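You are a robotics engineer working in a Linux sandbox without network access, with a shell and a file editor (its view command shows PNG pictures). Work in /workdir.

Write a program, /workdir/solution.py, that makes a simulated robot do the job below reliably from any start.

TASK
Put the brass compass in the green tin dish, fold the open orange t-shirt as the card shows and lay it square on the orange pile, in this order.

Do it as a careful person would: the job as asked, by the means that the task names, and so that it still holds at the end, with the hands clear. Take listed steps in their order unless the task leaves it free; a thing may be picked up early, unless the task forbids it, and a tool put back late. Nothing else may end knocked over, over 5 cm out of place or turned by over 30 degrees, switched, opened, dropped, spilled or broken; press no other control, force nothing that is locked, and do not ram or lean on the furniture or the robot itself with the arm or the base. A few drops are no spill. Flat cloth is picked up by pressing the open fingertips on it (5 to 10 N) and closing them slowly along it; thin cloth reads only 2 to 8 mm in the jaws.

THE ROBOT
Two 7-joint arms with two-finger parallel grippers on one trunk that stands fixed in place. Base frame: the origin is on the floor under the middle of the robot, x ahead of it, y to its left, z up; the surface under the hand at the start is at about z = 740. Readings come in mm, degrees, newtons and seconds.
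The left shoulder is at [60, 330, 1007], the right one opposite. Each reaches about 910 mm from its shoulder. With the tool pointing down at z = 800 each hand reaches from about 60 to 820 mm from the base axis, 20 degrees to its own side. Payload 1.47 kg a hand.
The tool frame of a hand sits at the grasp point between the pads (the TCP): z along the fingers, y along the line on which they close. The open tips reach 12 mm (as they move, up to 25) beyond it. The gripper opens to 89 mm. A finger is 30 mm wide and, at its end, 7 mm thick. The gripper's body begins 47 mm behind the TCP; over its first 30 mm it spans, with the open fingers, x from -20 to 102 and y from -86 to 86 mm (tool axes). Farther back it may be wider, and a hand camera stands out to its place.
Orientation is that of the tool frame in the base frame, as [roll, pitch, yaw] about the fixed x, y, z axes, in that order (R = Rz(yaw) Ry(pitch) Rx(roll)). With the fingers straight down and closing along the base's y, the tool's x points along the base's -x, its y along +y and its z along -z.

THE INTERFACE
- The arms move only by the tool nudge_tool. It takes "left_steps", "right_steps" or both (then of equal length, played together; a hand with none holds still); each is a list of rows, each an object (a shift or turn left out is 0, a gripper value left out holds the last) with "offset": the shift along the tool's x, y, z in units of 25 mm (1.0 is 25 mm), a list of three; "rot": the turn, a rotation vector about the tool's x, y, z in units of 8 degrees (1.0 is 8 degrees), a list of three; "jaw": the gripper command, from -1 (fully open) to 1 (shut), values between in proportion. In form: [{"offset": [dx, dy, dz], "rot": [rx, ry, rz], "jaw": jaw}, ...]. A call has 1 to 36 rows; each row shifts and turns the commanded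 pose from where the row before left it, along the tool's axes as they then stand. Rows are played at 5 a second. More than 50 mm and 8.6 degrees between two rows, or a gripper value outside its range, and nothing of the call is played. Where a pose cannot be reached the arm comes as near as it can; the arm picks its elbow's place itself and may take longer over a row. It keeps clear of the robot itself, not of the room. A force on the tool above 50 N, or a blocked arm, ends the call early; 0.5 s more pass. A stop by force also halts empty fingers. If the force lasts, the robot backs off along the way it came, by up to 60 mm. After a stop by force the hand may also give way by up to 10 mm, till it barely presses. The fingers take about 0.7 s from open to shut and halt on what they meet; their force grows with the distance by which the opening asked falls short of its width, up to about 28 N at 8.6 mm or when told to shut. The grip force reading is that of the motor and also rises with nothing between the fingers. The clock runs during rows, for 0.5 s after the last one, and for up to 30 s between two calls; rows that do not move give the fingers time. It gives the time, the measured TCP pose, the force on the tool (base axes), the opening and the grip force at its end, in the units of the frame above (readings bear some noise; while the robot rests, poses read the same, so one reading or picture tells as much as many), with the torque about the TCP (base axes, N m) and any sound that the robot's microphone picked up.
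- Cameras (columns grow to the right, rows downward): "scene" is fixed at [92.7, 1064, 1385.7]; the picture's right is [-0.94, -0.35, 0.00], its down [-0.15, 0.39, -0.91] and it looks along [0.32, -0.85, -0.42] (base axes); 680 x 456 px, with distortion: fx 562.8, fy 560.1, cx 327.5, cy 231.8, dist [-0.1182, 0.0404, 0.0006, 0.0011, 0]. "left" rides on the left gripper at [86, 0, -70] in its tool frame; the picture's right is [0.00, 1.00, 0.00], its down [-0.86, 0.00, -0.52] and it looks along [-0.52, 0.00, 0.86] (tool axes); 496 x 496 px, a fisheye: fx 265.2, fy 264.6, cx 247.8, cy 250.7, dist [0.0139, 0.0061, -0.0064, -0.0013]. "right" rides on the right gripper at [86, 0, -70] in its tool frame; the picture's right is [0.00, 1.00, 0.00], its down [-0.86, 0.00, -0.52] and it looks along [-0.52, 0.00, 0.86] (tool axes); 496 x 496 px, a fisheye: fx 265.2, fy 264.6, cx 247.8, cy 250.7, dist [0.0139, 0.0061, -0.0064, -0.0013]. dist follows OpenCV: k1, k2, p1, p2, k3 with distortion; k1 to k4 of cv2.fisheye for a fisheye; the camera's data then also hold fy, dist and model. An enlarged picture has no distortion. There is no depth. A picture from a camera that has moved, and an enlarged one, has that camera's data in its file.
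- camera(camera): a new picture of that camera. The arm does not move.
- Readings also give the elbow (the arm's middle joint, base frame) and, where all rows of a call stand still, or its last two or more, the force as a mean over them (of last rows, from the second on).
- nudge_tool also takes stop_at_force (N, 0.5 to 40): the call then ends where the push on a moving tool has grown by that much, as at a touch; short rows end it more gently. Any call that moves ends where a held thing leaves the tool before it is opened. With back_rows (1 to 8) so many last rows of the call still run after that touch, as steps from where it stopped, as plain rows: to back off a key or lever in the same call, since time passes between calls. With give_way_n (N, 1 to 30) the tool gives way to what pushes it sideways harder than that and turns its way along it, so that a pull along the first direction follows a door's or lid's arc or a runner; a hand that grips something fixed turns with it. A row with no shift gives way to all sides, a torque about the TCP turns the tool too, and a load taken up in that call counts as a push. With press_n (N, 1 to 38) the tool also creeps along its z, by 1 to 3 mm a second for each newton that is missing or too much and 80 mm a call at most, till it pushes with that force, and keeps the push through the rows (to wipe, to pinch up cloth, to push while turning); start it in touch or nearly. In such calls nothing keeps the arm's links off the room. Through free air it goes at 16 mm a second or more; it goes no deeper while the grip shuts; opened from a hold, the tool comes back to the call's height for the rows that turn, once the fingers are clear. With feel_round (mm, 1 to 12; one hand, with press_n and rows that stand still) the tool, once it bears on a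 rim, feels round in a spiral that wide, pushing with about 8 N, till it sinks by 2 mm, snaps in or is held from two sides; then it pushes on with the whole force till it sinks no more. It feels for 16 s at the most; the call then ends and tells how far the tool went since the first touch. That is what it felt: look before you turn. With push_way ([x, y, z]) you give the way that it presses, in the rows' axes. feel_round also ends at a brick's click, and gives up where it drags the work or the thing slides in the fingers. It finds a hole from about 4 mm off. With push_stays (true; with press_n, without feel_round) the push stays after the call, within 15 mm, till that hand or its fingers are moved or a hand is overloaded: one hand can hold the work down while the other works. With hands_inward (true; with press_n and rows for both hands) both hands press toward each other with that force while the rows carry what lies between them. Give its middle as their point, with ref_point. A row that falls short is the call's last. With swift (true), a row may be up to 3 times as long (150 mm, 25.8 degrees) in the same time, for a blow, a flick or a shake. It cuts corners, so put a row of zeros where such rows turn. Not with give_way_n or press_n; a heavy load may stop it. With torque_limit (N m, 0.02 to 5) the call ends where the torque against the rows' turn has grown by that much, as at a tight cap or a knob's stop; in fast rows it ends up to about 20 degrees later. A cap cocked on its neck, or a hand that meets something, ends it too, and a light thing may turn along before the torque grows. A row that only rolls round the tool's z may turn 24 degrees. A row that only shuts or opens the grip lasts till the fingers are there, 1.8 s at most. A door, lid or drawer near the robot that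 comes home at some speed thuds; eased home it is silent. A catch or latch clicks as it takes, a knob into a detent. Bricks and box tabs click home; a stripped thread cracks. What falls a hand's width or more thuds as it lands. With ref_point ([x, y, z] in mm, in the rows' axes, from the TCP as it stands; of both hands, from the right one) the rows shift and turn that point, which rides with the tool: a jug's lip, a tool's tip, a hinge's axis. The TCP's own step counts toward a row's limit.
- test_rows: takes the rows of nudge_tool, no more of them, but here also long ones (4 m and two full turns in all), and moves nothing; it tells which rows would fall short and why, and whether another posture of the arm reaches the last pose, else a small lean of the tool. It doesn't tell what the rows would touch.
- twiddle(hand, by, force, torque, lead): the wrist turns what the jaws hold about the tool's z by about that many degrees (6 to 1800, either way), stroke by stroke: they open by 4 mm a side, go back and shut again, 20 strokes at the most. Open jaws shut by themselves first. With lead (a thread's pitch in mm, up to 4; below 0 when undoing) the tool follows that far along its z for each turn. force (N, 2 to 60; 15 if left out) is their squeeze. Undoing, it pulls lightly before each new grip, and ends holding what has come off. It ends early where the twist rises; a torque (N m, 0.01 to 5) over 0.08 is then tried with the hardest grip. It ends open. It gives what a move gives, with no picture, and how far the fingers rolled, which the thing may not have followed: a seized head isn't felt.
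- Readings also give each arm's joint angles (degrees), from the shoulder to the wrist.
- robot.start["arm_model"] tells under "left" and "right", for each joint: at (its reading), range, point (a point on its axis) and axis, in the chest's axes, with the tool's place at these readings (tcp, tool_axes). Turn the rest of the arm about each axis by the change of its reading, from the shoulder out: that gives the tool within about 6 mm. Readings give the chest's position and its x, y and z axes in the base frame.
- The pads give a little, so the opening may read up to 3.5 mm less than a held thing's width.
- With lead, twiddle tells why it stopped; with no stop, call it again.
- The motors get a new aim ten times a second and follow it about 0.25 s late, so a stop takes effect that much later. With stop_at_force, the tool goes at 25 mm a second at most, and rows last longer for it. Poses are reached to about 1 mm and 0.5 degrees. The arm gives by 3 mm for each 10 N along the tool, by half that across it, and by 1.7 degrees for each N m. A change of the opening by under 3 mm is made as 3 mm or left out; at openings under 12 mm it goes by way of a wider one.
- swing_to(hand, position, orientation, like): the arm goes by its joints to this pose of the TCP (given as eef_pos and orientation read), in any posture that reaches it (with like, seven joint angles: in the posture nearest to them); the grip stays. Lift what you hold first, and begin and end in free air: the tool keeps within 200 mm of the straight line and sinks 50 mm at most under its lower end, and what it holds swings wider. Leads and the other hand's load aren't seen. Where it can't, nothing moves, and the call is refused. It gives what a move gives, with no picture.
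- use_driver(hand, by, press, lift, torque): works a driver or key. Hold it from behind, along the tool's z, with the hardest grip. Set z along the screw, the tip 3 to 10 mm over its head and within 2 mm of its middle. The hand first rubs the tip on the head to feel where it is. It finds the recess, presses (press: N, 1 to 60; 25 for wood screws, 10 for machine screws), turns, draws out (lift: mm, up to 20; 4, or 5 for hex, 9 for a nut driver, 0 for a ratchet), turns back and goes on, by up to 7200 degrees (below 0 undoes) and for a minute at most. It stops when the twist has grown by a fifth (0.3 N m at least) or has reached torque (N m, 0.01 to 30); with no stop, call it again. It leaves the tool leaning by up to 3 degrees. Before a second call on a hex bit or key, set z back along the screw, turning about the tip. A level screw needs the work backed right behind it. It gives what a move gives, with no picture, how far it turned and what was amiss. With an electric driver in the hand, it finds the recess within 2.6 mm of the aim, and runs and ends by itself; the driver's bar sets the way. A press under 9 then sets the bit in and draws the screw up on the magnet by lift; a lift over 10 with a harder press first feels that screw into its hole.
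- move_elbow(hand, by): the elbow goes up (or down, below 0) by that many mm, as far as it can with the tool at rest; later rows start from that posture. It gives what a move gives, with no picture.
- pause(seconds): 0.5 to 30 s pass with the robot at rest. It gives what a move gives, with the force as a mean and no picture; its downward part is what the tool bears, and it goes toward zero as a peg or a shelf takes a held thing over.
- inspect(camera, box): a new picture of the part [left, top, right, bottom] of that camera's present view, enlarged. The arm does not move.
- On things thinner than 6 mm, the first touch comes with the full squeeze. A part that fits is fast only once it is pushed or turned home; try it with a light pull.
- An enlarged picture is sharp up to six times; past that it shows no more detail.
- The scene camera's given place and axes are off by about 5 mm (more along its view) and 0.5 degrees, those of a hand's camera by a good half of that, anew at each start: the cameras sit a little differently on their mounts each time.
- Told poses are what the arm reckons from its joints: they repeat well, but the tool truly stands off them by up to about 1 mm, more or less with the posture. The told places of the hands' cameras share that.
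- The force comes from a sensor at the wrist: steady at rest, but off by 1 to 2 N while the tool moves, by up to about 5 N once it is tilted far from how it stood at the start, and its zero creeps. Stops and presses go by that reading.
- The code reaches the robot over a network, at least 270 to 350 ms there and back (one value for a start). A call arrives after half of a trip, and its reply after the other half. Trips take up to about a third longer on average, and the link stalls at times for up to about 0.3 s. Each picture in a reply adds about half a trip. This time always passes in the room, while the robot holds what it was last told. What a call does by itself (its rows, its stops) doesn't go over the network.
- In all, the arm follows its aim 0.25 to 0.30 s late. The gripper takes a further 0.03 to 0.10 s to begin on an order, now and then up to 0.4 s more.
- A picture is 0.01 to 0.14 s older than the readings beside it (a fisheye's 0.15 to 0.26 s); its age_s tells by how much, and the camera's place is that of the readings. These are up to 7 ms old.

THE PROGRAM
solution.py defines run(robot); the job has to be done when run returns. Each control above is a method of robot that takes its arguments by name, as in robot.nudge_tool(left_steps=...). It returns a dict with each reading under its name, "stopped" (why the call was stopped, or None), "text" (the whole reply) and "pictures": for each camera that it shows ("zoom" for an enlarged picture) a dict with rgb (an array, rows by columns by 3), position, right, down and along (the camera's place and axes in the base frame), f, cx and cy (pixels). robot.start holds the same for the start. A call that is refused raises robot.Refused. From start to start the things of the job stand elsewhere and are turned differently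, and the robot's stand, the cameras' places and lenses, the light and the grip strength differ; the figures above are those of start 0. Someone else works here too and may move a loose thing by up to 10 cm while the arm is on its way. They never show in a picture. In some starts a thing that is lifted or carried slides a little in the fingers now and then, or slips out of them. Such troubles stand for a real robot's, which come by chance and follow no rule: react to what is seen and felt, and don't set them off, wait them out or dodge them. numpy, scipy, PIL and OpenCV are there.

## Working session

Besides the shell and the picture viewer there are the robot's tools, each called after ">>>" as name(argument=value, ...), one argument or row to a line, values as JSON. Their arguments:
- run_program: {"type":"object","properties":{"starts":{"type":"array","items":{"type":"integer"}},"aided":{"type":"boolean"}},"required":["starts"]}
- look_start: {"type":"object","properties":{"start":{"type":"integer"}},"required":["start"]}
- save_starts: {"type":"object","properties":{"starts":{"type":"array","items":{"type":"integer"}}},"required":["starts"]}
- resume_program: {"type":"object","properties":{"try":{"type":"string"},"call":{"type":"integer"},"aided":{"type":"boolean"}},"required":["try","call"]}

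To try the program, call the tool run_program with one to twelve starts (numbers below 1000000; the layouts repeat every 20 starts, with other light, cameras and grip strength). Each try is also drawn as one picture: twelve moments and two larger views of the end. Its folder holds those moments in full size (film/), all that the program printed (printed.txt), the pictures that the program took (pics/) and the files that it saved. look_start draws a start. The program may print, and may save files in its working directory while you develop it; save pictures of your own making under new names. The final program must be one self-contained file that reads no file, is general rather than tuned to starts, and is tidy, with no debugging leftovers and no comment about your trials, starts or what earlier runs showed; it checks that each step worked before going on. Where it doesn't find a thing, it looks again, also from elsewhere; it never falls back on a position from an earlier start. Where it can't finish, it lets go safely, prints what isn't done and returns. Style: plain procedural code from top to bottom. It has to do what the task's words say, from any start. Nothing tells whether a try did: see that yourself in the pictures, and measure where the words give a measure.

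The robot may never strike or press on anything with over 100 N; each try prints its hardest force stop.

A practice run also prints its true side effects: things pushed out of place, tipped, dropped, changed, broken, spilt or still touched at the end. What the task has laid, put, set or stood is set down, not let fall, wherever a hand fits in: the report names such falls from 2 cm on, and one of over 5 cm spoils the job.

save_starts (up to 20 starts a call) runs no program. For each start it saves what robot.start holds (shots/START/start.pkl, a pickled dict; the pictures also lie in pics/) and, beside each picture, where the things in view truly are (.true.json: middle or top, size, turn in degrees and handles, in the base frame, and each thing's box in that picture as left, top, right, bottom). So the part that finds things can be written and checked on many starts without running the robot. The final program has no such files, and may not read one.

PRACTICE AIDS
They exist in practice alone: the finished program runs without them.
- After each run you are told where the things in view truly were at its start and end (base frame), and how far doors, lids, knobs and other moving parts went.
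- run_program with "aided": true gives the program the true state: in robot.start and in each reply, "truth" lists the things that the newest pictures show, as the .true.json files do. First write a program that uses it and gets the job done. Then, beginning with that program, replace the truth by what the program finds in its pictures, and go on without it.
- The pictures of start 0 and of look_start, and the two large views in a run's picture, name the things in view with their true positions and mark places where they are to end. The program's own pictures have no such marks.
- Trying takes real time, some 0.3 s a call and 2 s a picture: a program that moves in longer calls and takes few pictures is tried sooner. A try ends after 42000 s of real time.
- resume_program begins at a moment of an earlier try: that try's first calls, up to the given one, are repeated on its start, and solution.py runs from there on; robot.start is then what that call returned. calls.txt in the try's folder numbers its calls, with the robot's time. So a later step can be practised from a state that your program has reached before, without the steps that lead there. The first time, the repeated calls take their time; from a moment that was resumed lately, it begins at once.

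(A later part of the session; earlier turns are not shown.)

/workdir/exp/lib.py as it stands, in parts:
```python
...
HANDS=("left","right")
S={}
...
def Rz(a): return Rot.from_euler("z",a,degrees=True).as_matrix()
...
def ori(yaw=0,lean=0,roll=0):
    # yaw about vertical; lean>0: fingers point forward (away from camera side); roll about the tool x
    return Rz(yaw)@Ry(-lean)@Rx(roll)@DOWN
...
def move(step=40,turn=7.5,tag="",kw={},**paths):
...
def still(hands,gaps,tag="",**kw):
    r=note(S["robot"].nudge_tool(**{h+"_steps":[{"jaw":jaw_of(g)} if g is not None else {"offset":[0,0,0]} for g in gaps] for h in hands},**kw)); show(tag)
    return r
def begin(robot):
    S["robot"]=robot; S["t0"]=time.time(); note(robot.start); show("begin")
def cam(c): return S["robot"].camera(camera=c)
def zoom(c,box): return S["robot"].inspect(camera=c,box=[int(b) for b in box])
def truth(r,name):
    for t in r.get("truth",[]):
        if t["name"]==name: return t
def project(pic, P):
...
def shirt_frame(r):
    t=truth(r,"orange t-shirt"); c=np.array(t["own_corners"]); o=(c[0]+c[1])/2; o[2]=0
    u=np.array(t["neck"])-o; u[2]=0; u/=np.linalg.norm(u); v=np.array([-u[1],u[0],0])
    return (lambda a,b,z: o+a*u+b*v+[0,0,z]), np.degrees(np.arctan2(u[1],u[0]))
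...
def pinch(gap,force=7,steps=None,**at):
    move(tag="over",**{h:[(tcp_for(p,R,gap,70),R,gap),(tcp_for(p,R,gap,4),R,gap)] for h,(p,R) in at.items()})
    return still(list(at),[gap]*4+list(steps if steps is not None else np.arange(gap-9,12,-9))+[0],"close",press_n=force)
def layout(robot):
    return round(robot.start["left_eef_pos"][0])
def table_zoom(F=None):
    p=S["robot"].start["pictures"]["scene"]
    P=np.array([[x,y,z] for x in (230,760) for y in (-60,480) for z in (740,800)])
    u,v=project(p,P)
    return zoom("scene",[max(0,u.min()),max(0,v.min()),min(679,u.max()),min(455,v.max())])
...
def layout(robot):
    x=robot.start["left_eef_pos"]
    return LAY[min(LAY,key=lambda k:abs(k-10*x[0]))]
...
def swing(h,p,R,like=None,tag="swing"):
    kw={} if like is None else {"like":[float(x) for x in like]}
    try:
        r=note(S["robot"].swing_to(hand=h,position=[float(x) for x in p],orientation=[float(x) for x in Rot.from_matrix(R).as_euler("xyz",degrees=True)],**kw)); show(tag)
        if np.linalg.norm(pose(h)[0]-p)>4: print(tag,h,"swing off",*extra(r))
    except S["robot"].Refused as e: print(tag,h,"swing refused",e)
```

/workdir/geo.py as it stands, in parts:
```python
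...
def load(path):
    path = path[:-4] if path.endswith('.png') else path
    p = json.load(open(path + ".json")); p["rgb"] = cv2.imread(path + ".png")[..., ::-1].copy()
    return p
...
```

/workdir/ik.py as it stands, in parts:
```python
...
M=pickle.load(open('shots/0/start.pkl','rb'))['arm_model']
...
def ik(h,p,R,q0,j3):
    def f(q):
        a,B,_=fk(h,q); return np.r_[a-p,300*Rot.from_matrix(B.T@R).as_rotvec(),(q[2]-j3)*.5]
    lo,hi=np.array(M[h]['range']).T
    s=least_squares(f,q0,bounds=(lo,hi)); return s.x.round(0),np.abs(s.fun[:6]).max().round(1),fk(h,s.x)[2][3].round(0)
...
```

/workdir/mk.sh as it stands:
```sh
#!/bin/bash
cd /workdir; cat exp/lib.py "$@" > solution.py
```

```bash
cd /workdir && cat exp/e4.py && cat ik.py && cat geo.py && cat sheet.py && ls runs
```

```text
def hem(robot,kind,bites,t0,t1,gap,steps=()):
    F,a=shirt_frame(robot.start)
    vs=dict(left=120,right=-140); bite=dict(zip(HANDS,bites))
    if kind=="perp":
        move(left=via("left",180),right=via("right",-180))
        O=lambda h,t: Rz(a)@Ry(-t)@ori(180)
        u0={h:bite[h] for h in HANDS}
    else:
        move(left=via("left",90),right=via("right",-90))
        O=lambda h,t: Rz(a)@Ry(-t)@ori(90 if h=="right" else -90) if False else Rz(a)@Ry(-t)@ori(90 if h=="left" else -90)
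        u0={h:bite[h]-gap/2 for h in HANDS}
    pinch(gap,steps=steps,**{h:(F(u0[h],vs[h],743),O(h,t0)) for h in HANDS})
    cam("left");cam("right")
    r=100
    def arc(h,t):
        R=O(h,t0+(t1-t0)*t/np.pi)
        return (F(r+8-(r+4)*np.cos(t),vs[h],746+16*t/np.pi+0.7*r*np.sin(t))-R[:,2]*25,R,0)
    move(tag="half",**{h:[arc(h,t) for t in np.linspace(0.25,1.6,6)] for h in HANDS})
    close_zoom([F(100,120,740),F(100,-140,740)],100)
    move(tag="end",**{h:[arc(h,t) for t in np.linspace(1.85,3.14,6)] for h in HANDS})
    close_zoom([F(200,120,740),F(200,-140,740)])
    d=F(1,0,0)-F(0,0,0)
    move(tag="open",**{h:[(pose(h)[0]+[0,0,2],pose(h)[1],16,3),(pose(h)[0]+d*30+[0,0,12],pose(h)[1],16,4),(pose(h)[0]+d*40+[0,0,120],pose(h)[1],16)] for h in HANDS})
    close_zoom([F(200,120,740),F(200,-140,740)]); cam("left"); cam("right")
def under(robot,gap,H,inw,out,tilt,pull,steps=(),swap=False):
    F,a=shirt_frame(robot.start)
    us=dict(left=402,right=20); v0=-90
    sg=dict(left=1,right=-1)
    O=lambda h,t: Rz(a)@Rx(t)@ori(0,0)
    pinch(gap,steps=steps,**{h:(F(us[h],v0,743),O(h,0)) for h in HANDS})
    cam("left");cam("right")
    def W(h,dv,z,t,g=0): return (F(us[h]+sg[h]*pull/2,v0+dv,742+z)-O(h,t)[:,2]*25,O(h,t),g)
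    move(tag="up",step=25,**{h:[W(h,0,25,0),W(h,inw,H,tilt*.5)] for h in HANDS})
    table_zoom()
    move(tag="mid",step=20,**{h:[W(h,inw-25,H-35,tilt*.5),W(h,inw-out*.55,75,tilt*.7)] for h in HANDS})
    table_zoom()
    move(tag="down",step=15,**{h:[W(h,inw-out+20,25,tilt),W(h,inw-out,12,tilt)] for h in HANDS})
    table_zoom()
    move(tag="open",step=10,**{h:[W(h,inw-out,12,tilt,16)+(3,),W(h,inw-out-35,14,tilt,16)] for h in HANDS})
    park(); table_zoom(); cam("left")
def run(robot):
    begin(robot)
    k=layout(robot); print("layout",k)
    if k==1: hem(robot,"perp",(6,14),50,-33,26)
    if k==2: hem(robot,"perp",(-7,0),0,-33,26)
    if k==5: hem(robot,"par",(16,26),0,-45,36,(20,))
    if k==11: hem(robot,"par",(10,20),0,0,30)
    if k==16: hem(robot,"perp",(10,20),65,-33,34,(20,))
    if k==10: hem(robot,"par",(22,33),0,-45,30)
    if k==8: under(robot,40,190,80,190,35,4,(25,))
    if k==9: under(robot,34,175,80,190,0,4)
    if k==7: under(robot,40,175,100,210,35,8)
    if k==14: under(robot,50,190,100,220,35,4,(30,))
    if k==18: under(robot,34,150,80,190,45,4,(20,))
    if k==19: under(robot,40,200,110,230,20,0)
import pickle,numpy as np
from scipy.spatial.transform import Rotation as Rot
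from scipy.optimize import least_squares
exec(open('exp/lib.py').read())
M=pickle.load(open('shots/0/start.pkl','rb'))['arm_model']
def fk(h,q):
    m=M[h]; R=np.eye(3); t=np.zeros(3); pts=[]
    for i in range(7):
        p=np.array(m['point'][i]); pts.append(R@p+t+[0,0,1007])
        Q=Rot.from_rotvec(np.array(m['axis'][i])*np.radians(q[i]-m['at'][i])).as_matrix()
        t=R@(p-Q@p)+t; R=R@Q
    return R@m['tcp']+t+[0,0,1007],R@np.array(m['tool_axes']).T,pts
def ik(h,p,R,q0,j3):
    def f(q):
        a,B,_=fk(h,q); return np.r_[a-p,300*Rot.from_matrix(B.T@R).as_rotvec(),(q[2]-j3)*.5]
    lo,hi=np.array(M[h]['range']).T
    s=least_squares(f,q0,bounds=(lo,hi)); return s.x.round(0),np.abs(s.fun[:6]).max().round(1),fk(h,s.x)[2][3].round(0)
if __name__=="__main__":
    print(fk('left',[135.3,-51.1,-134.1,92.2,-42.6,55.7,-164.2])[:2])
    for h,p,R,q0,js in [('left',[450,220,1050],ori(7),[0,10,0,110,0,100,-150],(0,20,40,60)),('left',[650,150,950],ori(7),[0,30,0,110,0,80,-150],(0,20,40,60)),('left',[650,300,800],ori(7),[0,30,0,110,0,80,-150],(0,20,40,60)),
        ('right',[400,-150,1050],ori(0),[20,0,0,90,0,90,-150],(-20,0,20)),('right',[300,50,950],ori(-173),[50,0,0,70,0,70,50],(-20,0,20)),
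        ('left',[500,200,950],ori(277,15),[0,0,0,70,0,70,90],(-20,0,20)),('right',[500,50,950],ori(97,15),[40,20,0,70,0,70,130],(-20,0,20))]:
        for j in js: print(h,p,j,*ik(h,np.array(p),R,q0,j))
import numpy as np, cv2, json, pickle
def project(pic, P):
    d = np.asarray(P, float) - np.asarray(pic["position"])
    x, y, z = d @ np.asarray(pic["right"]), d @ np.asarray(pic["down"]), d @ np.asarray(pic["along"])
    k = pic.get("dist")
    if pic.get("model") == "fisheye":
        r = np.hypot(x, y) + 1e-9
        t = np.arctan2(r, z)
        s = t * (1 + k[0]*t**2 + k[1]*t**4 + k[2]*t**6 + k[3]*t**8) / r
        a, b = x*s, y*s
        ok = t < 1.35
    else:
        ok = z > 1
        z = np.maximum(z, 1)
        a, b = x/z, y/z
        if k is not None:
            r2 = a*a+b*b
            ok = ok & (r2 < 1.0)
            g = 1 + k[0]*r2 + k[1]*r2**2 + k[4]*r2**3
            a, b = a*g + 2*k[2]*a*b + k[3]*(r2+2*a*a), b*g + k[2]*(r2+2*b*b) + 2*k[3]*a*b
    u, v = pic["cx"] + pic["f"]*a, pic["cy"] + pic.get("fy", pic["f"])*b
    return np.where(ok, u, -99), np.where(ok, v, -99)
def top(pic, z=742, x0=100, x1=1000, y0=-520, y1=760, s=1.0, grid=True):
    xs = np.arange(x1, x0, -s); ys = np.arange(y1, y0, -s)
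    X, Y = np.meshgrid(xs, ys, indexing="ij")
    u, v = project(pic, np.stack([X, Y, np.full_like(X, z)], -1))
    im = cv2.remap(pic["rgb"], u.astype(np.float32), v.astype(np.float32), cv2.INTER_CUBIC)
    if grid:
        for x in range(int(np.ceil(x0/100))*100, int(x1)+1, 100):
            for y in range(int(np.ceil(y0/100))*100, int(y1)+1, 100):
                cv2.drawMarker(im, (int((y1-y)/s), int((x1-x)/s)), (0,0,255), cv2.MARKER_CROSS, 7, 1)
            cv2.putText(im, str(x), (2, int((x1-x)/s)+4), 0, .4, (0,255,255), 1)
        for y in range(int(np.ceil(y0/100))*100, int(y1)+1, 100):
            cv2.putText(im, str(y), (int((y1-y)/s)-12, 12), 0, .4, (0,255,255), 1)
    return im
def load(path):
    path = path[:-4] if path.endswith('.png') else path
    p = json.load(open(path + ".json")); p["rgb"] = cv2.imread(path + ".png")[..., ::-1].copy()
    return p
def save(name, im):
    cv2.imwrite(name, np.ascontiguousarray(im[..., ::-1]))
import sys,glob,cv2,numpy as np,os
d=sys.argv[1]
if not os.path.isdir(d): d=glob.glob(f'runs/{int(d):03d}_*')[0]
fs=sorted(glob.glob(d+'/pics/*.png'))
sel=sys.argv[3].split(',') if len(sys.argv)>3 else None
if sel and len(sel)==1 and '-' in sel[0]:
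    a,b=sel[0].split('-'); fs=[f for f in fs if int(a)<=int(os.path.basename(f)[:3])<=int(b)]
elif sel: fs=[f for f in fs if str(int(os.path.basename(f)[:3])) in sel]
else: fs=[f for f in fs if not os.path.basename(f).startswith('000')]
H=int(os.environ.get('H',440)); W=int(os.environ.get('W',1990))
rows=[[]];w=0
for f in fs:
    im=cv2.imread(f); im=cv2.resize(im,(int(im.shape[1]*H/im.shape[0]),H),interpolation=cv2.INTER_AREA if im.shape[0]>H else cv2.INTER_CUBIC)
    cv2.putText(im,os.path.basename(f)[:-4],(5,20),0,.6,(255,255,0),2)
    if w+im.shape[1]>W: rows.append([]);w=0
    rows[-1].append(im);w+=im.shape[1]
rows=[np.hstack(r) for r in rows]; W=max(r.shape[1] for r in rows)
cv2.imwrite('view/'+sys.argv[2]+'.jpg',np.vstack([np.pad(r,((0,0),(0,W-r.shape[1]),(0,0))) for r in rows]),[1,90])
002_start0
003_start0
004_start0
005_start11
005_start16
005_start8
005_start9
006_start1
006_start10
006_start11
006_start14
006_start16
006_start18
006_start19
006_start2
006_start5
006_start7
006_start8
006_start9
```

View /workdir/start0/pics/000_scene.png

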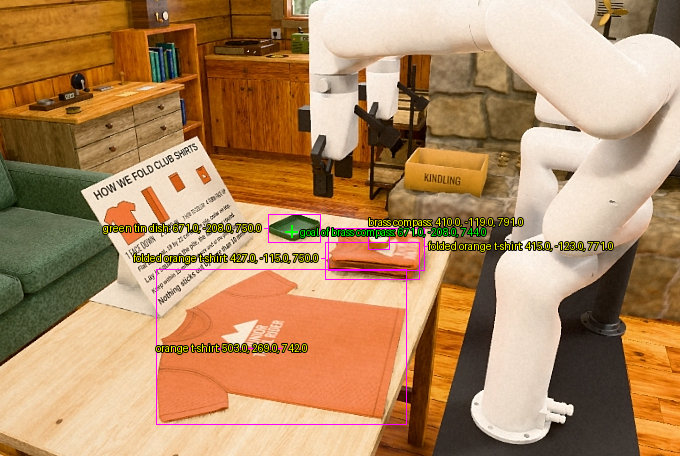

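```bash
cd /workdir && ls view runs/006_start9 runs/006_start9/pics && cat runs/006_start9/printed.txt | cut -c1-260 | head -40; cat shots/0/pics/000_scene.true.json | head -c 3500
```

```text
runs/006_start9:
calls.txt
film
film.png
pics
printed.txt
solution.py

runs/006_start9/pics:
000_left.json
000_left.png
000_right.json
000_right.png
000_scene.json
000_scene.png
004_left.json
004_left.png
005_right.json
005_right.png
008_zoom.json
008_zoom.png
010_zoom.json
010_zoom.png
013_zoom.json
013_zoom.png
017_zoom.json
017_zoom.png
018_left.json
018_left.png

view:
a.jpg
a.png
ov.png
s11.jpg
s16.jpg
s19.jpg
s5.jpg
s8.jpg
s9.jpg
begin t=0.0 real=0 stopped None | l [406.4, 222.6, 1081.9] [180.0, -0.1, -179.8] F[0.0, 0.0, 0.0] gap 88.9 g 0.1 | r [531.0, -201.3, 991.8] [-180.0, 0.0, -180.0] F[0.0, 0.0, 0.0] gap 88.9 g 0.0
layout 9
over t=4.1 real=42 stopped None | l [652.0, 147.5, 770.3] [180.0, -0.1, -173.0] F[0.4, -0.1, 0.1] gap 33.8 g 0.0 | r [272.9, 100.5, 770.7] [-179.8, 0.1, -173.0] F[0.1, 0.0, 0.1] gap 33.8 g 0.0
close t=10.7 real=319 stopped None | l [653.5, 146.9, 766.7] [-180.0, 0.3, -173.0] F[-0.5, 0.1, 6.9] gap 3.6 g 9.2 | r [274.1, 101.8, 767.3] [179.9, 0.0, -173.0] F[0.6, -1.9, 8.8] gap 4.3 g 9.4
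up t=16.3 real=600 stopped None | l [642.2, 227.6, 936.4] [179.9, -0.2, -172.9] F[-0.9, -0.3, -0.4] gap 3.6 g 8.7 | r [259.3, 178.2, 937.3] [-180.0, -0.1, -172.9] F[0.6, 0.2, -0.3] gap 4.0 g 9.9
mid t=19.4 real=764 stopped None | l [656.6, 124.1, 841.9] [180.0, 0.0, -172.9] F[-0.7, 0.0, -0.2] gap 3.6 g 9.2 | r [274.0, 76.3, 842.4] [-180.0, 0.0, -172.9] F[0.4, 0.1, 0.0] gap 4.0 g 9.5
down t=22.4 real=873 stopped None | l [667.2, 38.6, 780.1] [179.9, 0.1, -172.9] F[-0.9, 0.1, 0.2] gap 3.6 g 9.2 | r [283.1, -7.9, 779.6] [-180.0, 0.0, -172.9] F[0.5, 0.2, 0.2] gap 4.0 g 9.0
open t=25.6 real=955 stopped None | l [671.5, 4.3, 780.3] [-179.7, -0.1, -173.0] F[-0.1, -0.2, 0.1] gap 15.5 g 0.0 | r [288.9, -44.2, 780.7] [-180.0, 0.0, -173.0] F[-0.2, 0.0, 0.1] gap 15.8 g 0.0
park t=29.8 real=965 stopped None | l [400.6, 248.1, 1100.8] [-179.9, -0.1, 179.9] F[-0.1, 0.3, -0.2] gap 88.9 g 0.0 | r [399.5, -98.8, 1100.8] [-180.0, 0.0, -179.7] F[-0.3, -0.2, 0.0] gap 88.9 g 0.1
{"time_s": 0.0, "things": [{"name": "brass compass", "centre": [410.0, -119.0, 791.0], "size": [50.0, 50.0, 19.0], "yaw": -60.0, "tilt": 0, "foot_top_z": [782.0, 801.0], "box": [368, 234, 389, 249]}, {"name": "compass dish", "top": [671.0, -208.0, 744.0], "size": [114.0, 94.0], "yaw": -109.0}, {"name": "orange t-shirt", "centre": [503.0, 269.0, 742.0], "corners": [[253.0, 406.0, 742.0], [293.0, 76.0, 742.0], [647.0, 32.0, 743.0], [586.0, 533.0, 743.0]], "top_z": 748.0, "own_corners": [[253.0, 406.0, 742.0], [293.0, 76.0, 742.0], [647.0, 32.0, 743.0], [586.0, 533.0, 743.0]], "lies_open": 1.0, "neck": [704.0, 293.0, 742.0], "box": [156, 269, 406, 424]}, {"name": "folded orange t-shirt", "centre": [415.0, -123.0, 771.0], "size": [189.0, 229.0, 21.0], "yaw": -83.0, "tilt": 0, "foot_top_z": [761.0, 782.0], "box": [328, 228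, 424, 270]}, {"name": "folded orange t-shirt", "centre": [427.0, -115.0, 750.0], "size": [189.0, 229.0, 21.0], "yaw": -86.0, "tilt": 0, "foot_top_z": [738.0, 762.0], "box": [325, 242, 419, 279]}, {"name": "green tin dish", "centre": [671.0, -208.0, 750.0], "size": [120.0, 100.0, 20.0], "yaw": -109.0, "tilt": 0, "foot_top_z": [740.0, 760.0], "box": [268, 214, 320, 242]}]}
```

View /workdir/view/s9.jpg

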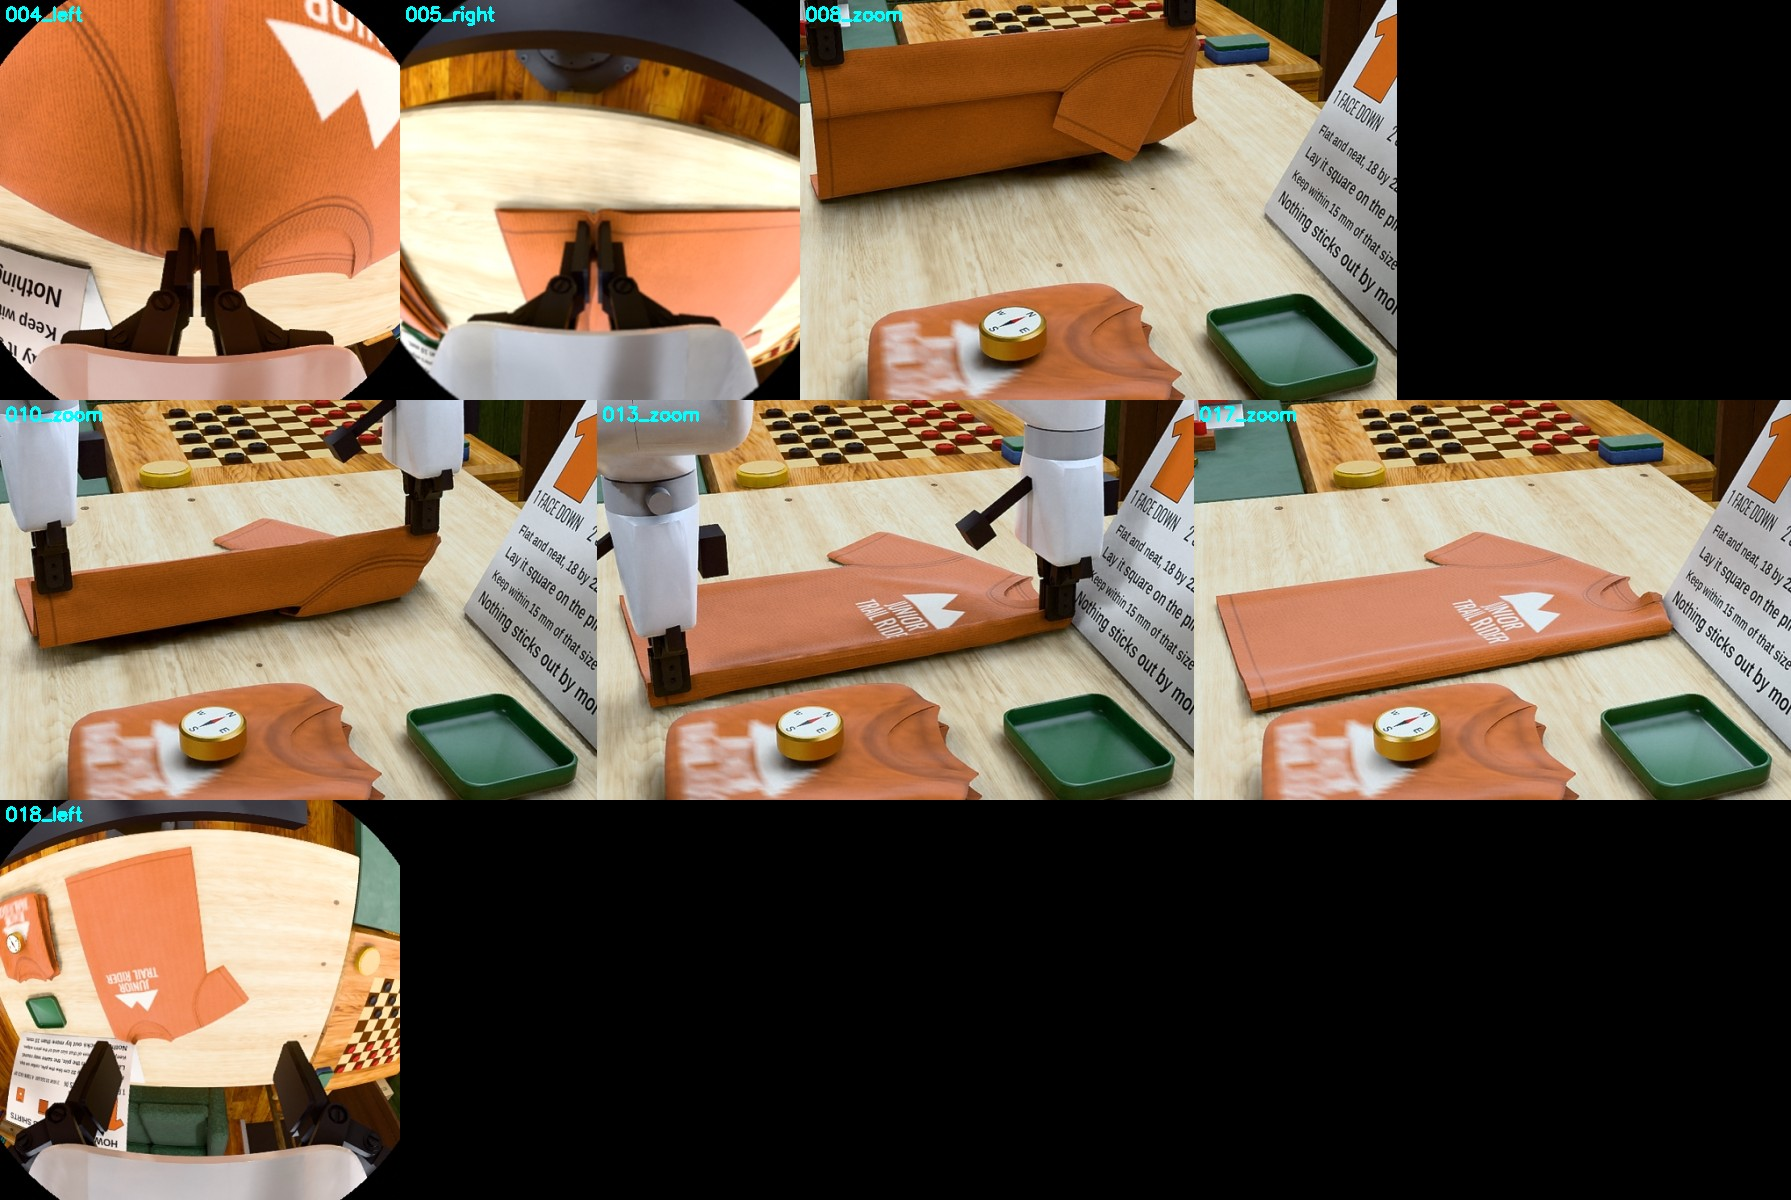

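```bash
cd /workdir && python3 - <<'E'
import json,numpy as np,pickle
for k in range(20):
    T=json.load(open(f'shots/{k}/pics/000_scene.true.json'))['things']
    d={}
    for t in T: d.setdefault(t['name'],[]).append(t)
    s=d['orange t-shirt'][0]; c=np.array(s['own_corners']); o=(c[0]+c[1])/2
    p=max(d['folded orange t-shirt'],key=lambda t:t['centre'][2])
    st=pickle.load(open(f'shots/{k}/start.pkl','rb'))
    print(k,'hem',o[:2],'neck',s['neck'][:2],'pile',p['centre'][:2],p['yaw']+90,'dish',d['green tin dish'][0]['centre'][:2],d['green tin dish'][0]['yaw'],'comp',d['brass compass'][0]['centre'][:2] if 'brass compass' in d else None, 'L',np.round(st['left_eef_pos']),'R',np.round(st['right_eef_pos']))
E
```

```text
0 hem [273. 241.] neck [704.0, 293.0] pile [415.0, -123.0] 7.0 dish [671.0, -208.0] -109.0 comp [410.0, -119.0] L [ 395.  241. 1072.] R [ 429. -174. 1040.]
1 hem [241.5 137.5] neck [672.0, 191.0] pile [359.0, -213.0] 8.0 dish [596.0, -239.0] -113.0 comp [354.0, -209.0] L [ 427.  178. 1030.] R [ 567. -282.  994.]
2 hem [282.5 151.5] neck [713.0, 204.0] pile [431.0, -269.0] 22.0 dish [649.0, -274.0] -80.0 comp [424.0, -266.0] L [ 499.  107. 1040.] R [ 535. -344.  984.]
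3 hem [323.5 122. ] neck [754.0, 173.0] pile [450.0, -244.0] 2.0 dish [684.0, -304.0] -92.0 comp [445.0, -240.0] L [ 375.  114. 1080.] R [ 446. -253. 1014.]
4 hem [225. 177.] neck [657.0, 226.0] pile [383.0, -121.0] -2.0 dish [597.0, -225.0] -96.0 comp [378.0, -116.0] L [ 467.  238. 1014.] R [ 373. -122. 1072.]
5 hem [291.5 137.5] neck [722.0, 191.0] pile [399.0, -263.0] 7.0 dish [669.0, -198.0] -97.0 comp [394.0, -259.0] L [ 449.  111. 1039.] R [ 422. -190. 1052.]
6 hem [241.5 187.5] neck [672.0, 241.0] pile [384.0, -150.0] -3.0 dish [597.0, -192.0] -101.0 comp [380.0, -145.0] L [483. 227. 975.] R [ 441. -140. 1030.]
7 hem [291.5 137.5] neck [722.0, 191.0] pile [403.0, -262.0] 6.0 dish [628.0, -244.0] -96.0 comp [398.0, -258.0] L [537. 199. 985.] R [ 423. -186. 1074.]
8 hem [291.5 187.5] neck [722.0, 241.0] pile [424.0, -157.0] -10.0 dish [650.0, -165.0] -89.0 comp [420.0, -151.0] L [ 462.  234. 1025.] R [ 427. -178. 1048.]
9 hem [241.5 187.5] neck [672.0, 241.0] pile [385.0, -177.0] -1.0 dish [598.0, -186.0] -85.0 comp [380.0, -172.0] L [ 406.  223. 1082.] R [ 531. -201.  992.]
10 hem [225. 194.] neck [656.0, 248.0] pile [371.0, -227.0] 16.0 dish [595.0, -183.0] -100.0 comp [366.0, -224.0] L [ 437.  153. 1058.] R [ 428. -176. 1059.]
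11 hem [291.5 187.5] neck [722.0, 241.0] pile [410.0, -261.0] 4.0 dish [631.0, -222.0] -78.0 comp [405.0, -257.0] L [ 431.  170. 1022.] R [ 433. -163. 1028.]
12 hem [241.  237.5] neck [672.0, 291.0] pile [366.0, -174.0] -16.0 dish [604.0, -73.0] -71.0 comp [363.0, -168.0] L [ 399.  236. 1058.] R [458. -72. 998.]
13 hem [291.  237.5] neck [722.0, 291.0] pile [425.0, -122.0] -20.0 dish [644.0, -216.0] -84.0 comp [422.0, -116.0] L [ 409.  216. 1047.] R [ 446. -126. 1045.]
14 hem [241.5 137.5] neck [672.0, 191.0] pile [349.0, -275.0] 1.0 dish [600.0, -254.0] -98.0 comp [344.0, -270.0] L [ 431.  169. 1049.] R [ 562. -294. 1015.]
15 hem [241.  237.5] neck [672.0, 291.0] pile [356.0, -148.0] 6.0 dish [571.0, -125.0] -91.0 comp [350.0, -144.0] L [ 376.  270. 1070.] R [ 441. -140. 1010.]
16 hem [241.5 187.5] neck [672.0, 241.0] pile [393.0, -226.0] 3.0 dish [609.0, -144.0] -98.0 comp [388.0, -221.0] L [ 426.  180. 1035.] R [ 442. -138. 1034.]
17 hem [241.5 237.5] neck [672.0, 290.0] pile [343.0, -154.0] 3.0 dish [570.0, -193.0] -78.0 comp [338.0, -149.0] L [ 394.  243. 1074.] R [ 445. -127. 1019.]
18 hem [291.5 137.5] neck [722.0, 191.0] pile [431.0, -200.0] -6.0 dish [647.0, -200.0] -102.0 comp [426.0, -194.0] L [ 435.  158. 1005.] R [ 436. -155. 1048.]
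19 hem [241.5 187.5] neck [672.0, 241.0] pile [383.0, -159.0] 10.0 dish [594.0, -264.0] -96.0 comp [378.0, -155.0] L [ 429.  174. 1077.] R [ 521. -191.  982.]
```

```bash
cd /workdir && cat > t1.py <<'E'
from ik import *
print(M['left']['range'], M['right']['range'])
for h,p,R,q0,js in [
 ('left',[450,280,770],ori(277),[10,-4,0,126,18,54,98],(-30,0,30)),
 ('left',[540,150,770],ori(277),[10,-4,0,126,18,54,98],(-30,0,30)),
 ('left',[235,-205,810],ori(271),[-40,-4,0,126,18,54,98],(-30,0,30)),
 ('left',[290,-160,810],ori(292),[-40,-4,0,126,18,54,98],(-30,0,30)),
 ('left',[550,-160,1030],ori(292),[-40,-4,0,126,18,54,98],(-30,0,30)),
 ('left',[340,-20,810],ori(250),[-40,-4,0,126,18,54,98],(-30,0,30)),
 ('right',[450,140,770],ori(97),[36,17,0,101,16,56,111],(-30,0,30)),
 ('right',[540,10,770],ori(97),[36,17,0,101,16,56,111],(-30,0,30)),
 ('right',[235,-345,810],ori(91),[36,17,0,101,16,56,111],(-30,0,30)),
 ('right',[290,-150,810],ori(70),[36,17,0,101,16,56,111],(-30,0,30)),
 ('right',[550,-230,1030],ori(70),[36,17,0,101,16,56,111],(-30,0,30)),
 ('right',[240,320,780],ori(-173),[58,-3,0,123,0,60,51],(-30,0,30)),
 ('right',[340,0,780],ori(-173),[58,-3,0,123,0,60,51],(-30,0,30)),
 ]:
    print(h,p,*[ik(h,np.array(p),R,q0,j) for j in js],sep='\n   ')
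E
python3 t1.py | sed 's/array//g; s/np.float64//g'
```

```text
[[-175.0, 175.0], [-116.0, 118.0], [-175.0, 175.0], [-3.0, 181.0], [-175.0, 175.0], [-95.0, 178.0], [-175.0, 175.0]] [[-175.0, 175.0], [-116.0, 118.0], [-175.0, 175.0], [-3.0, 181.0], [-175.0, 175.0], [-95.0, 178.0], [-175.0, 175.0]]
left
   [450, 280, 770]
   (([ 39.,  10., -30., 145.,  11.,  27.,  96.]), (0.0), ([ 151.,  291., 1288.]))
   (([  7.,   9.,  -0., 145.,   0.,  26., 104.]), (0.0), ([ 155.,  318., 1289.]))
   (([-24.,  10.,  30., 145., -11.,  27., 112.]), (0.0), ([ 158.,  345., 1288.]))
left
   [540, 150, 770]
   (([ 50.,  29., -30., 118.,  23.,  39., 101.]), (0.0), ([ 198.,  207., 1240.]))
   (([ 21.,  25.,   0., 119.,   0.,  36., 118.]), (0.0), ([ 222.,  269., 1249.]))
   (([ -9.,  29.,  30., 118., -23.,  39., 134.]), (0.0), ([ 245.,  331., 1240.]))
left
   [235, -205, 810]
   (([ 98.,  32., -30., 105.,  21.,  48., 149.]), (0.0), ([  58.,  133., 1230.]))
   (([ 72.,  29.,   0., 105.,  -0.,  46., 163.]), (0.0), ([ 118.,  153., 1239.]))
   (([ 48.,  32.,  27., 105., -19.,  48., 175.]), (0.4), ([ 172.,  170., 1232.]))
left
   [290, -160, 810]
   (([ 92.,  29., -30., 110.,  19.,  46., 164.]), (0.0), ([  79.,  149., 1242.]))
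   (([ 68.,  25.,  -4., 111.,   2.,  44., 175.]), (0.6), ([ 127.,  171., 1250.]))
   (([ 64.,  25.,   0., 111.,   1.,  44., 175.]), (4.5), ([ 135.,  175., 1250.]))
left
   [550, -160, 1030]
   (([ 51.,  57., -29.,  23.,  25., 100., 152.]), (11.3), ([ 251.,  135., 1126.]))
   (([ 45.,  56.,  -0.,  23.,   0.,  99., 157.]), (11.2), ([ 253.,  137., 1127.]))
   (([ 39.,  57.,  29.,  23., -25., 100., 162.]), (11.3), ([ 255.,  139., 1126.]))
left
   [340, -20, 810]
   (([ 81.,  12., -30., 133.,  10.,  37., 114.]), (0.0), ([ 102.,  228., 1284.]))
   (([ 51.,  11.,   0., 133.,   0.,  37., 121.]), (0.0), ([ 126.,  248., 1285.]))
   (([ 21.,  12.,  30., 133., -10.,  37., 129.]), (0.0), ([ 150.,  267., 1284.]))
right
   [450, 140, 770]
   (([ 74.,  46., -30.,  91.,  27.,  51., 117.]), (0.0), ([ 151., -105., 1180.]))
   (([ 50.,  41.,   0.,  92.,  -0.,  47., 133.]), (0.0), ([ 208., -152., 1194.]))
   (([ 26.,  46.,  30.,  91., -27.,  51., 150.]), (0.0), ([ 264., -199., 1180.]))
right
   [540, 10, 770]
   (([ 61.,  42., -30.,  98.,  27.,  48., 102.]), (0.0), ([ 195., -143., 1196.]))
   (([ 35.,  37.,  -0.,  99.,  -0.,  44., 118.]), (0.0), ([ 238., -204., 1209.]))
   (([ 10.,  42.,  30.,  98., -27.,  48., 135.]), (0.0), ([ 281., -265., 1196.]))
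right
   [235, -345, 810]
   (([ 22., -61., -43., 181., -43.,  61., 112.]), (5.3), ([-145., -454., 1184.]))
   (([ -5., -48.,  -0., 181.,  -0.,  49.,  84.]), (11.9), ([-122., -315., 1242.]))
   (([-32., -61.,  43., 181.,  43.,  61.,  56.]), (5.3), ([-121., -173., 1184.]))
right
   [290, -150, 810]
   (([ 65., -19., -30., 164., -17.,  34., 160.]), (0.0), ([  62., -388., 1299.]))
   (([ 38., -17.,   0., 164.,  -0.,  33., 148.]), (0.0), ([  33., -351., 1303.]))
   (([ 11., -19.,  30., 164.,  17.,  34., 136.]), (0.0), ([   4., -315., 1299.]))
right
   [550, -230, 1030]
   (([ 40.,   5., -30., 102.,   2.,  74., 120.]), (0.0), ([ 130., -305., 1295.]))
   (([ 12.,   4.,  -0., 102.,  -0.,  74., 122.]), (0.0), ([ 132., -315., 1295.]))
   (([-17.,   5.,  30., 102.,  -2.,  74., 123.]), (0.0), ([ 134., -326., 1295.]))
right
   [240, 320, 780]
   (([ 93.,  57., -30.,  67.,  28.,  62.,  54.]), (0.0), ([  74.,  -58., 1126.]))
   (([75., 53.,  0., 68., -0., 58., 68.]), (0.0), ([ 131.,  -74., 1140.]))
   (([ 56.,  57.,  30.,  67., -28.,  62.,  81.]), (0.0), ([ 188.,  -89., 1126.]))
right
   [340, 0, 780]
   (([ 81.,  15., -30., 136.,  14.,  32.,  32.]), (0.0), ([ 105., -218., 1279.]))
   (([ 50.,  13.,  -0., 137.,   0.,  31.,  43.]), (0.0), ([ 135., -242., 1282.]))
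   (([ 19.,  15.,  30., 136., -14.,  32.,  53.]), (0.0), ([ 164., -267., 1279.]))
```

```bash
cd /workdir && cat > exp/f.py <<'E'
def things(r,name): return [t for t in r["truth"] if t["name"]==name]
def top_pile(r): return max(things(r,"folded orange t-shirt"),key=lambda t:t["centre"][2])
def compass(robot):
    c=np.array(truth(robot.start,"brass compass")["centre"]); d=truth(robot.start,"green tin dish"); q=np.array(d["centre"])
    R=ori(0); Q=ori(d["yaw"]+90)
    move(tag="c1",right=[([c[0],c[1],880],R,72),([c[0],c[1],807],R,72)])
    still(["right"],[0])
    move(tag="c2",right=[([c[0],c[1],860],R,0),([q[0],q[1],860],Q,0),([q[0],q[1],780],Q,0)])
    move(tag="c3",step=4,kw=dict(stop_at_force=4),right=[([q[0],q[1],762],Q,0)])
    still(["right"],[62,62])
    move(tag="c4",right=[([q[0],q[1],880],Q,62),([430,-180,950],R,62)])
US=dict(left=402,right=20); SG=dict(left=1,right=-1)
def side(F,a,v0,sg,inw,out,H,gap=34,dz=0,pull=4,du=0,sweep=35,pics=True,bulge=0,US=US):
    O=dict(left=ori(a),right=ori(a-180))
    def W(h,dv,z,g=0,k=1): return (F(US[h]+k*(SG[h]*pull/2+du),v0-sg*dv,742+z+dz+25),O[h],g)
    if dz: move(tag="over",**{h:[W(h,0,60,gap,0),W(h,0,0,gap,0)] for h in HANDS})
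    else:
        r=pinch(gap,steps=(),**{h:(F(US[h],v0,743),O[h]) for h in HANDS}); print("gaps",r["left_finger_gap"],r["right_finger_gap"])
    move(tag="up",step=25,**{h:[W(h,5,25,k=.2),W(h,inw*.8,H*.9),W(h,inw,H)+(3,)] for h in HANDS})
    if pics: table_zoom()
    move(tag="down",step=20,**{h:[W(h,inw-out*.55,(H-12)*.45+12+bulge),W(h,inw-out+15,25),W(h,inw-out,12)+(2,)] for h in HANDS})
    if pics: table_zoom()
    move(tag="open",step=10,**{h:[W(h,inw-out,12,16)+(3,),W(h,inw-out-sweep,14,16)] for h in HANDS})
    move(tag="away",**{h:[W(h,inw-out-sweep,100,34)] for h in HANDS})
def ready(a):
    swing("right",[330,-60,930],ori(a-180),[45,-5,0,130,0,55,40])
    swing("left",[620,230,930],ori(a),[-20,25,35,95,-20,65,-150])
def across(a,lean):
    swing("right",[450,-60,930],ori(a+90,lean),[36,17,0,101,16,56,111])
    swing("left",[480,300,930],ori(a+270,lean),[10,-4,0,126,18,54,98])
def last(F,a,pile,u0=222,vh=68,lean=0,lean2=15,gap=50,H=245,dz=0,pull=4,over=25,sweep=35,pics=True,edge=0):
    O=lambda h,a,l: ori(a+(270 if h=="left" else 90),l)
    def W(G,b,h,u,z,l,g=0,k=1): return (G(u,SG[h]*(vh+k*pull/2),z+dz)-O(h,b,l)[:,2]*25,O(h,b,l),g)
    if dz: move(tag="over",**{h:[W(F,a,h,u0,820,lean,gap,0),W(F,a,h,u0,742,lean,gap,0)] for h in HANDS})
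    else:
        r=pinch(gap,steps=(),**{h:(F(u0,SG[h]*vh,747),O(h,a,lean)) for h in HANDS}); print("gaps",r["left_finger_gap"],r["right_finger_gap"])
    move(tag="up3",step=20,**{h:[W(F,a,h,u0,742+H,(lean+lean2)/2)] for h in HANDS})
    if pics: table_zoom()
    b=pile["yaw"]+90; c=np.array(pile["centre"])*[1,1,0]
    G=lambda u,v,z: c+Rz(b)@np.array([u,v,z])
    L=207
    move(tag="carry",step=25,**{h:[W(F,a,h,u0,782+H-10,lean2),W(G,b,h,114+over,782+H-10,lean2),W(G,b,h,114+over,782+L,lean2)] for h in HANDS})
    if pics: pile_zoom(c)
    e=-114+edge+18
    move(tag="down3",step=18,**{h:[W(G,b,h,e+20,782+34,lean2),W(G,b,h,e,782+18,lean2)+(2,)] for h in HANDS})
    if pics: pile_zoom(c)
    move(tag="open3",step=10,**{h:[W(G,b,h,e,782+18,lean2,24)+(3,),W(G,b,h,e-sweep,782+22,lean2,24)] for h in HANDS})
    move(tag="away3",**{h:[W(G,b,h,e-sweep+5,782+70,lean2,24),W(G,b,h,0,782+200,lean2,24)] for h in HANDS})
    if pics: pile_zoom(c); cam("left"); cam("right")
def pile_zoom(c):
    p=S["robot"].start["pictures"]["scene"]
    P=np.array([[c[0]+x,c[1]+y,z] for x in (-160,170) for y in (-130,130) for z in (740,900)])
    u,v=project(p,P)
    return zoom("scene",[max(0,u.min()),max(0,v.min()),min(679,u.max()),min(455,v.max())])
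def room(r,F):
    # how far the right fold may end to the right (v)
    P=[]
    for t in things(r,"folded orange t-shirt")+things(r,"green tin dish"):
        for i in(-.5,.5):
            for j in(-.5,.5): P.append(np.array(t["centre"])+Rz(t["yaw"])@[i*t["size"][0],j*t["size"][1],0])
    o=F(0,0,0); v=F(0,1,0)-o
    return max((p-o)@v for p in P)
def shifted(F,du,dv): return lambda u,v,z: F(u+du,v+dv,z)
E
cat > exp/d1.py <<'E'
def run(robot):
    begin(robot); k=layout(robot); print("layout",k)
    F,a=shirt_frame(robot.start)
    swing("right",[400,-180,1000],ori(0),[25,-15,0,125,0,70,-152])
    compass(robot)
    ve=max(-200,room(robot.start,F)+60); print("ve",round(ve))
    ready(a)
    side(F,a,-90,-1,ve+90+190,190,175,dz=45,du=-8,pics=False)
    F=shifted(F,-8,ve+90-10)
    side(F,a,90,1,170,170,165,dz=45,pics=False)
    lean=[0,5,10][k%3]; print("lean",lean)
    across(a,lean)
    last(F,a,top_pile(robot.start),lean=lean,dz=45,pics=False)
    cam("scene")
E
./mk.sh exp/f.py exp/d1.py
```

```text
(no output)
```

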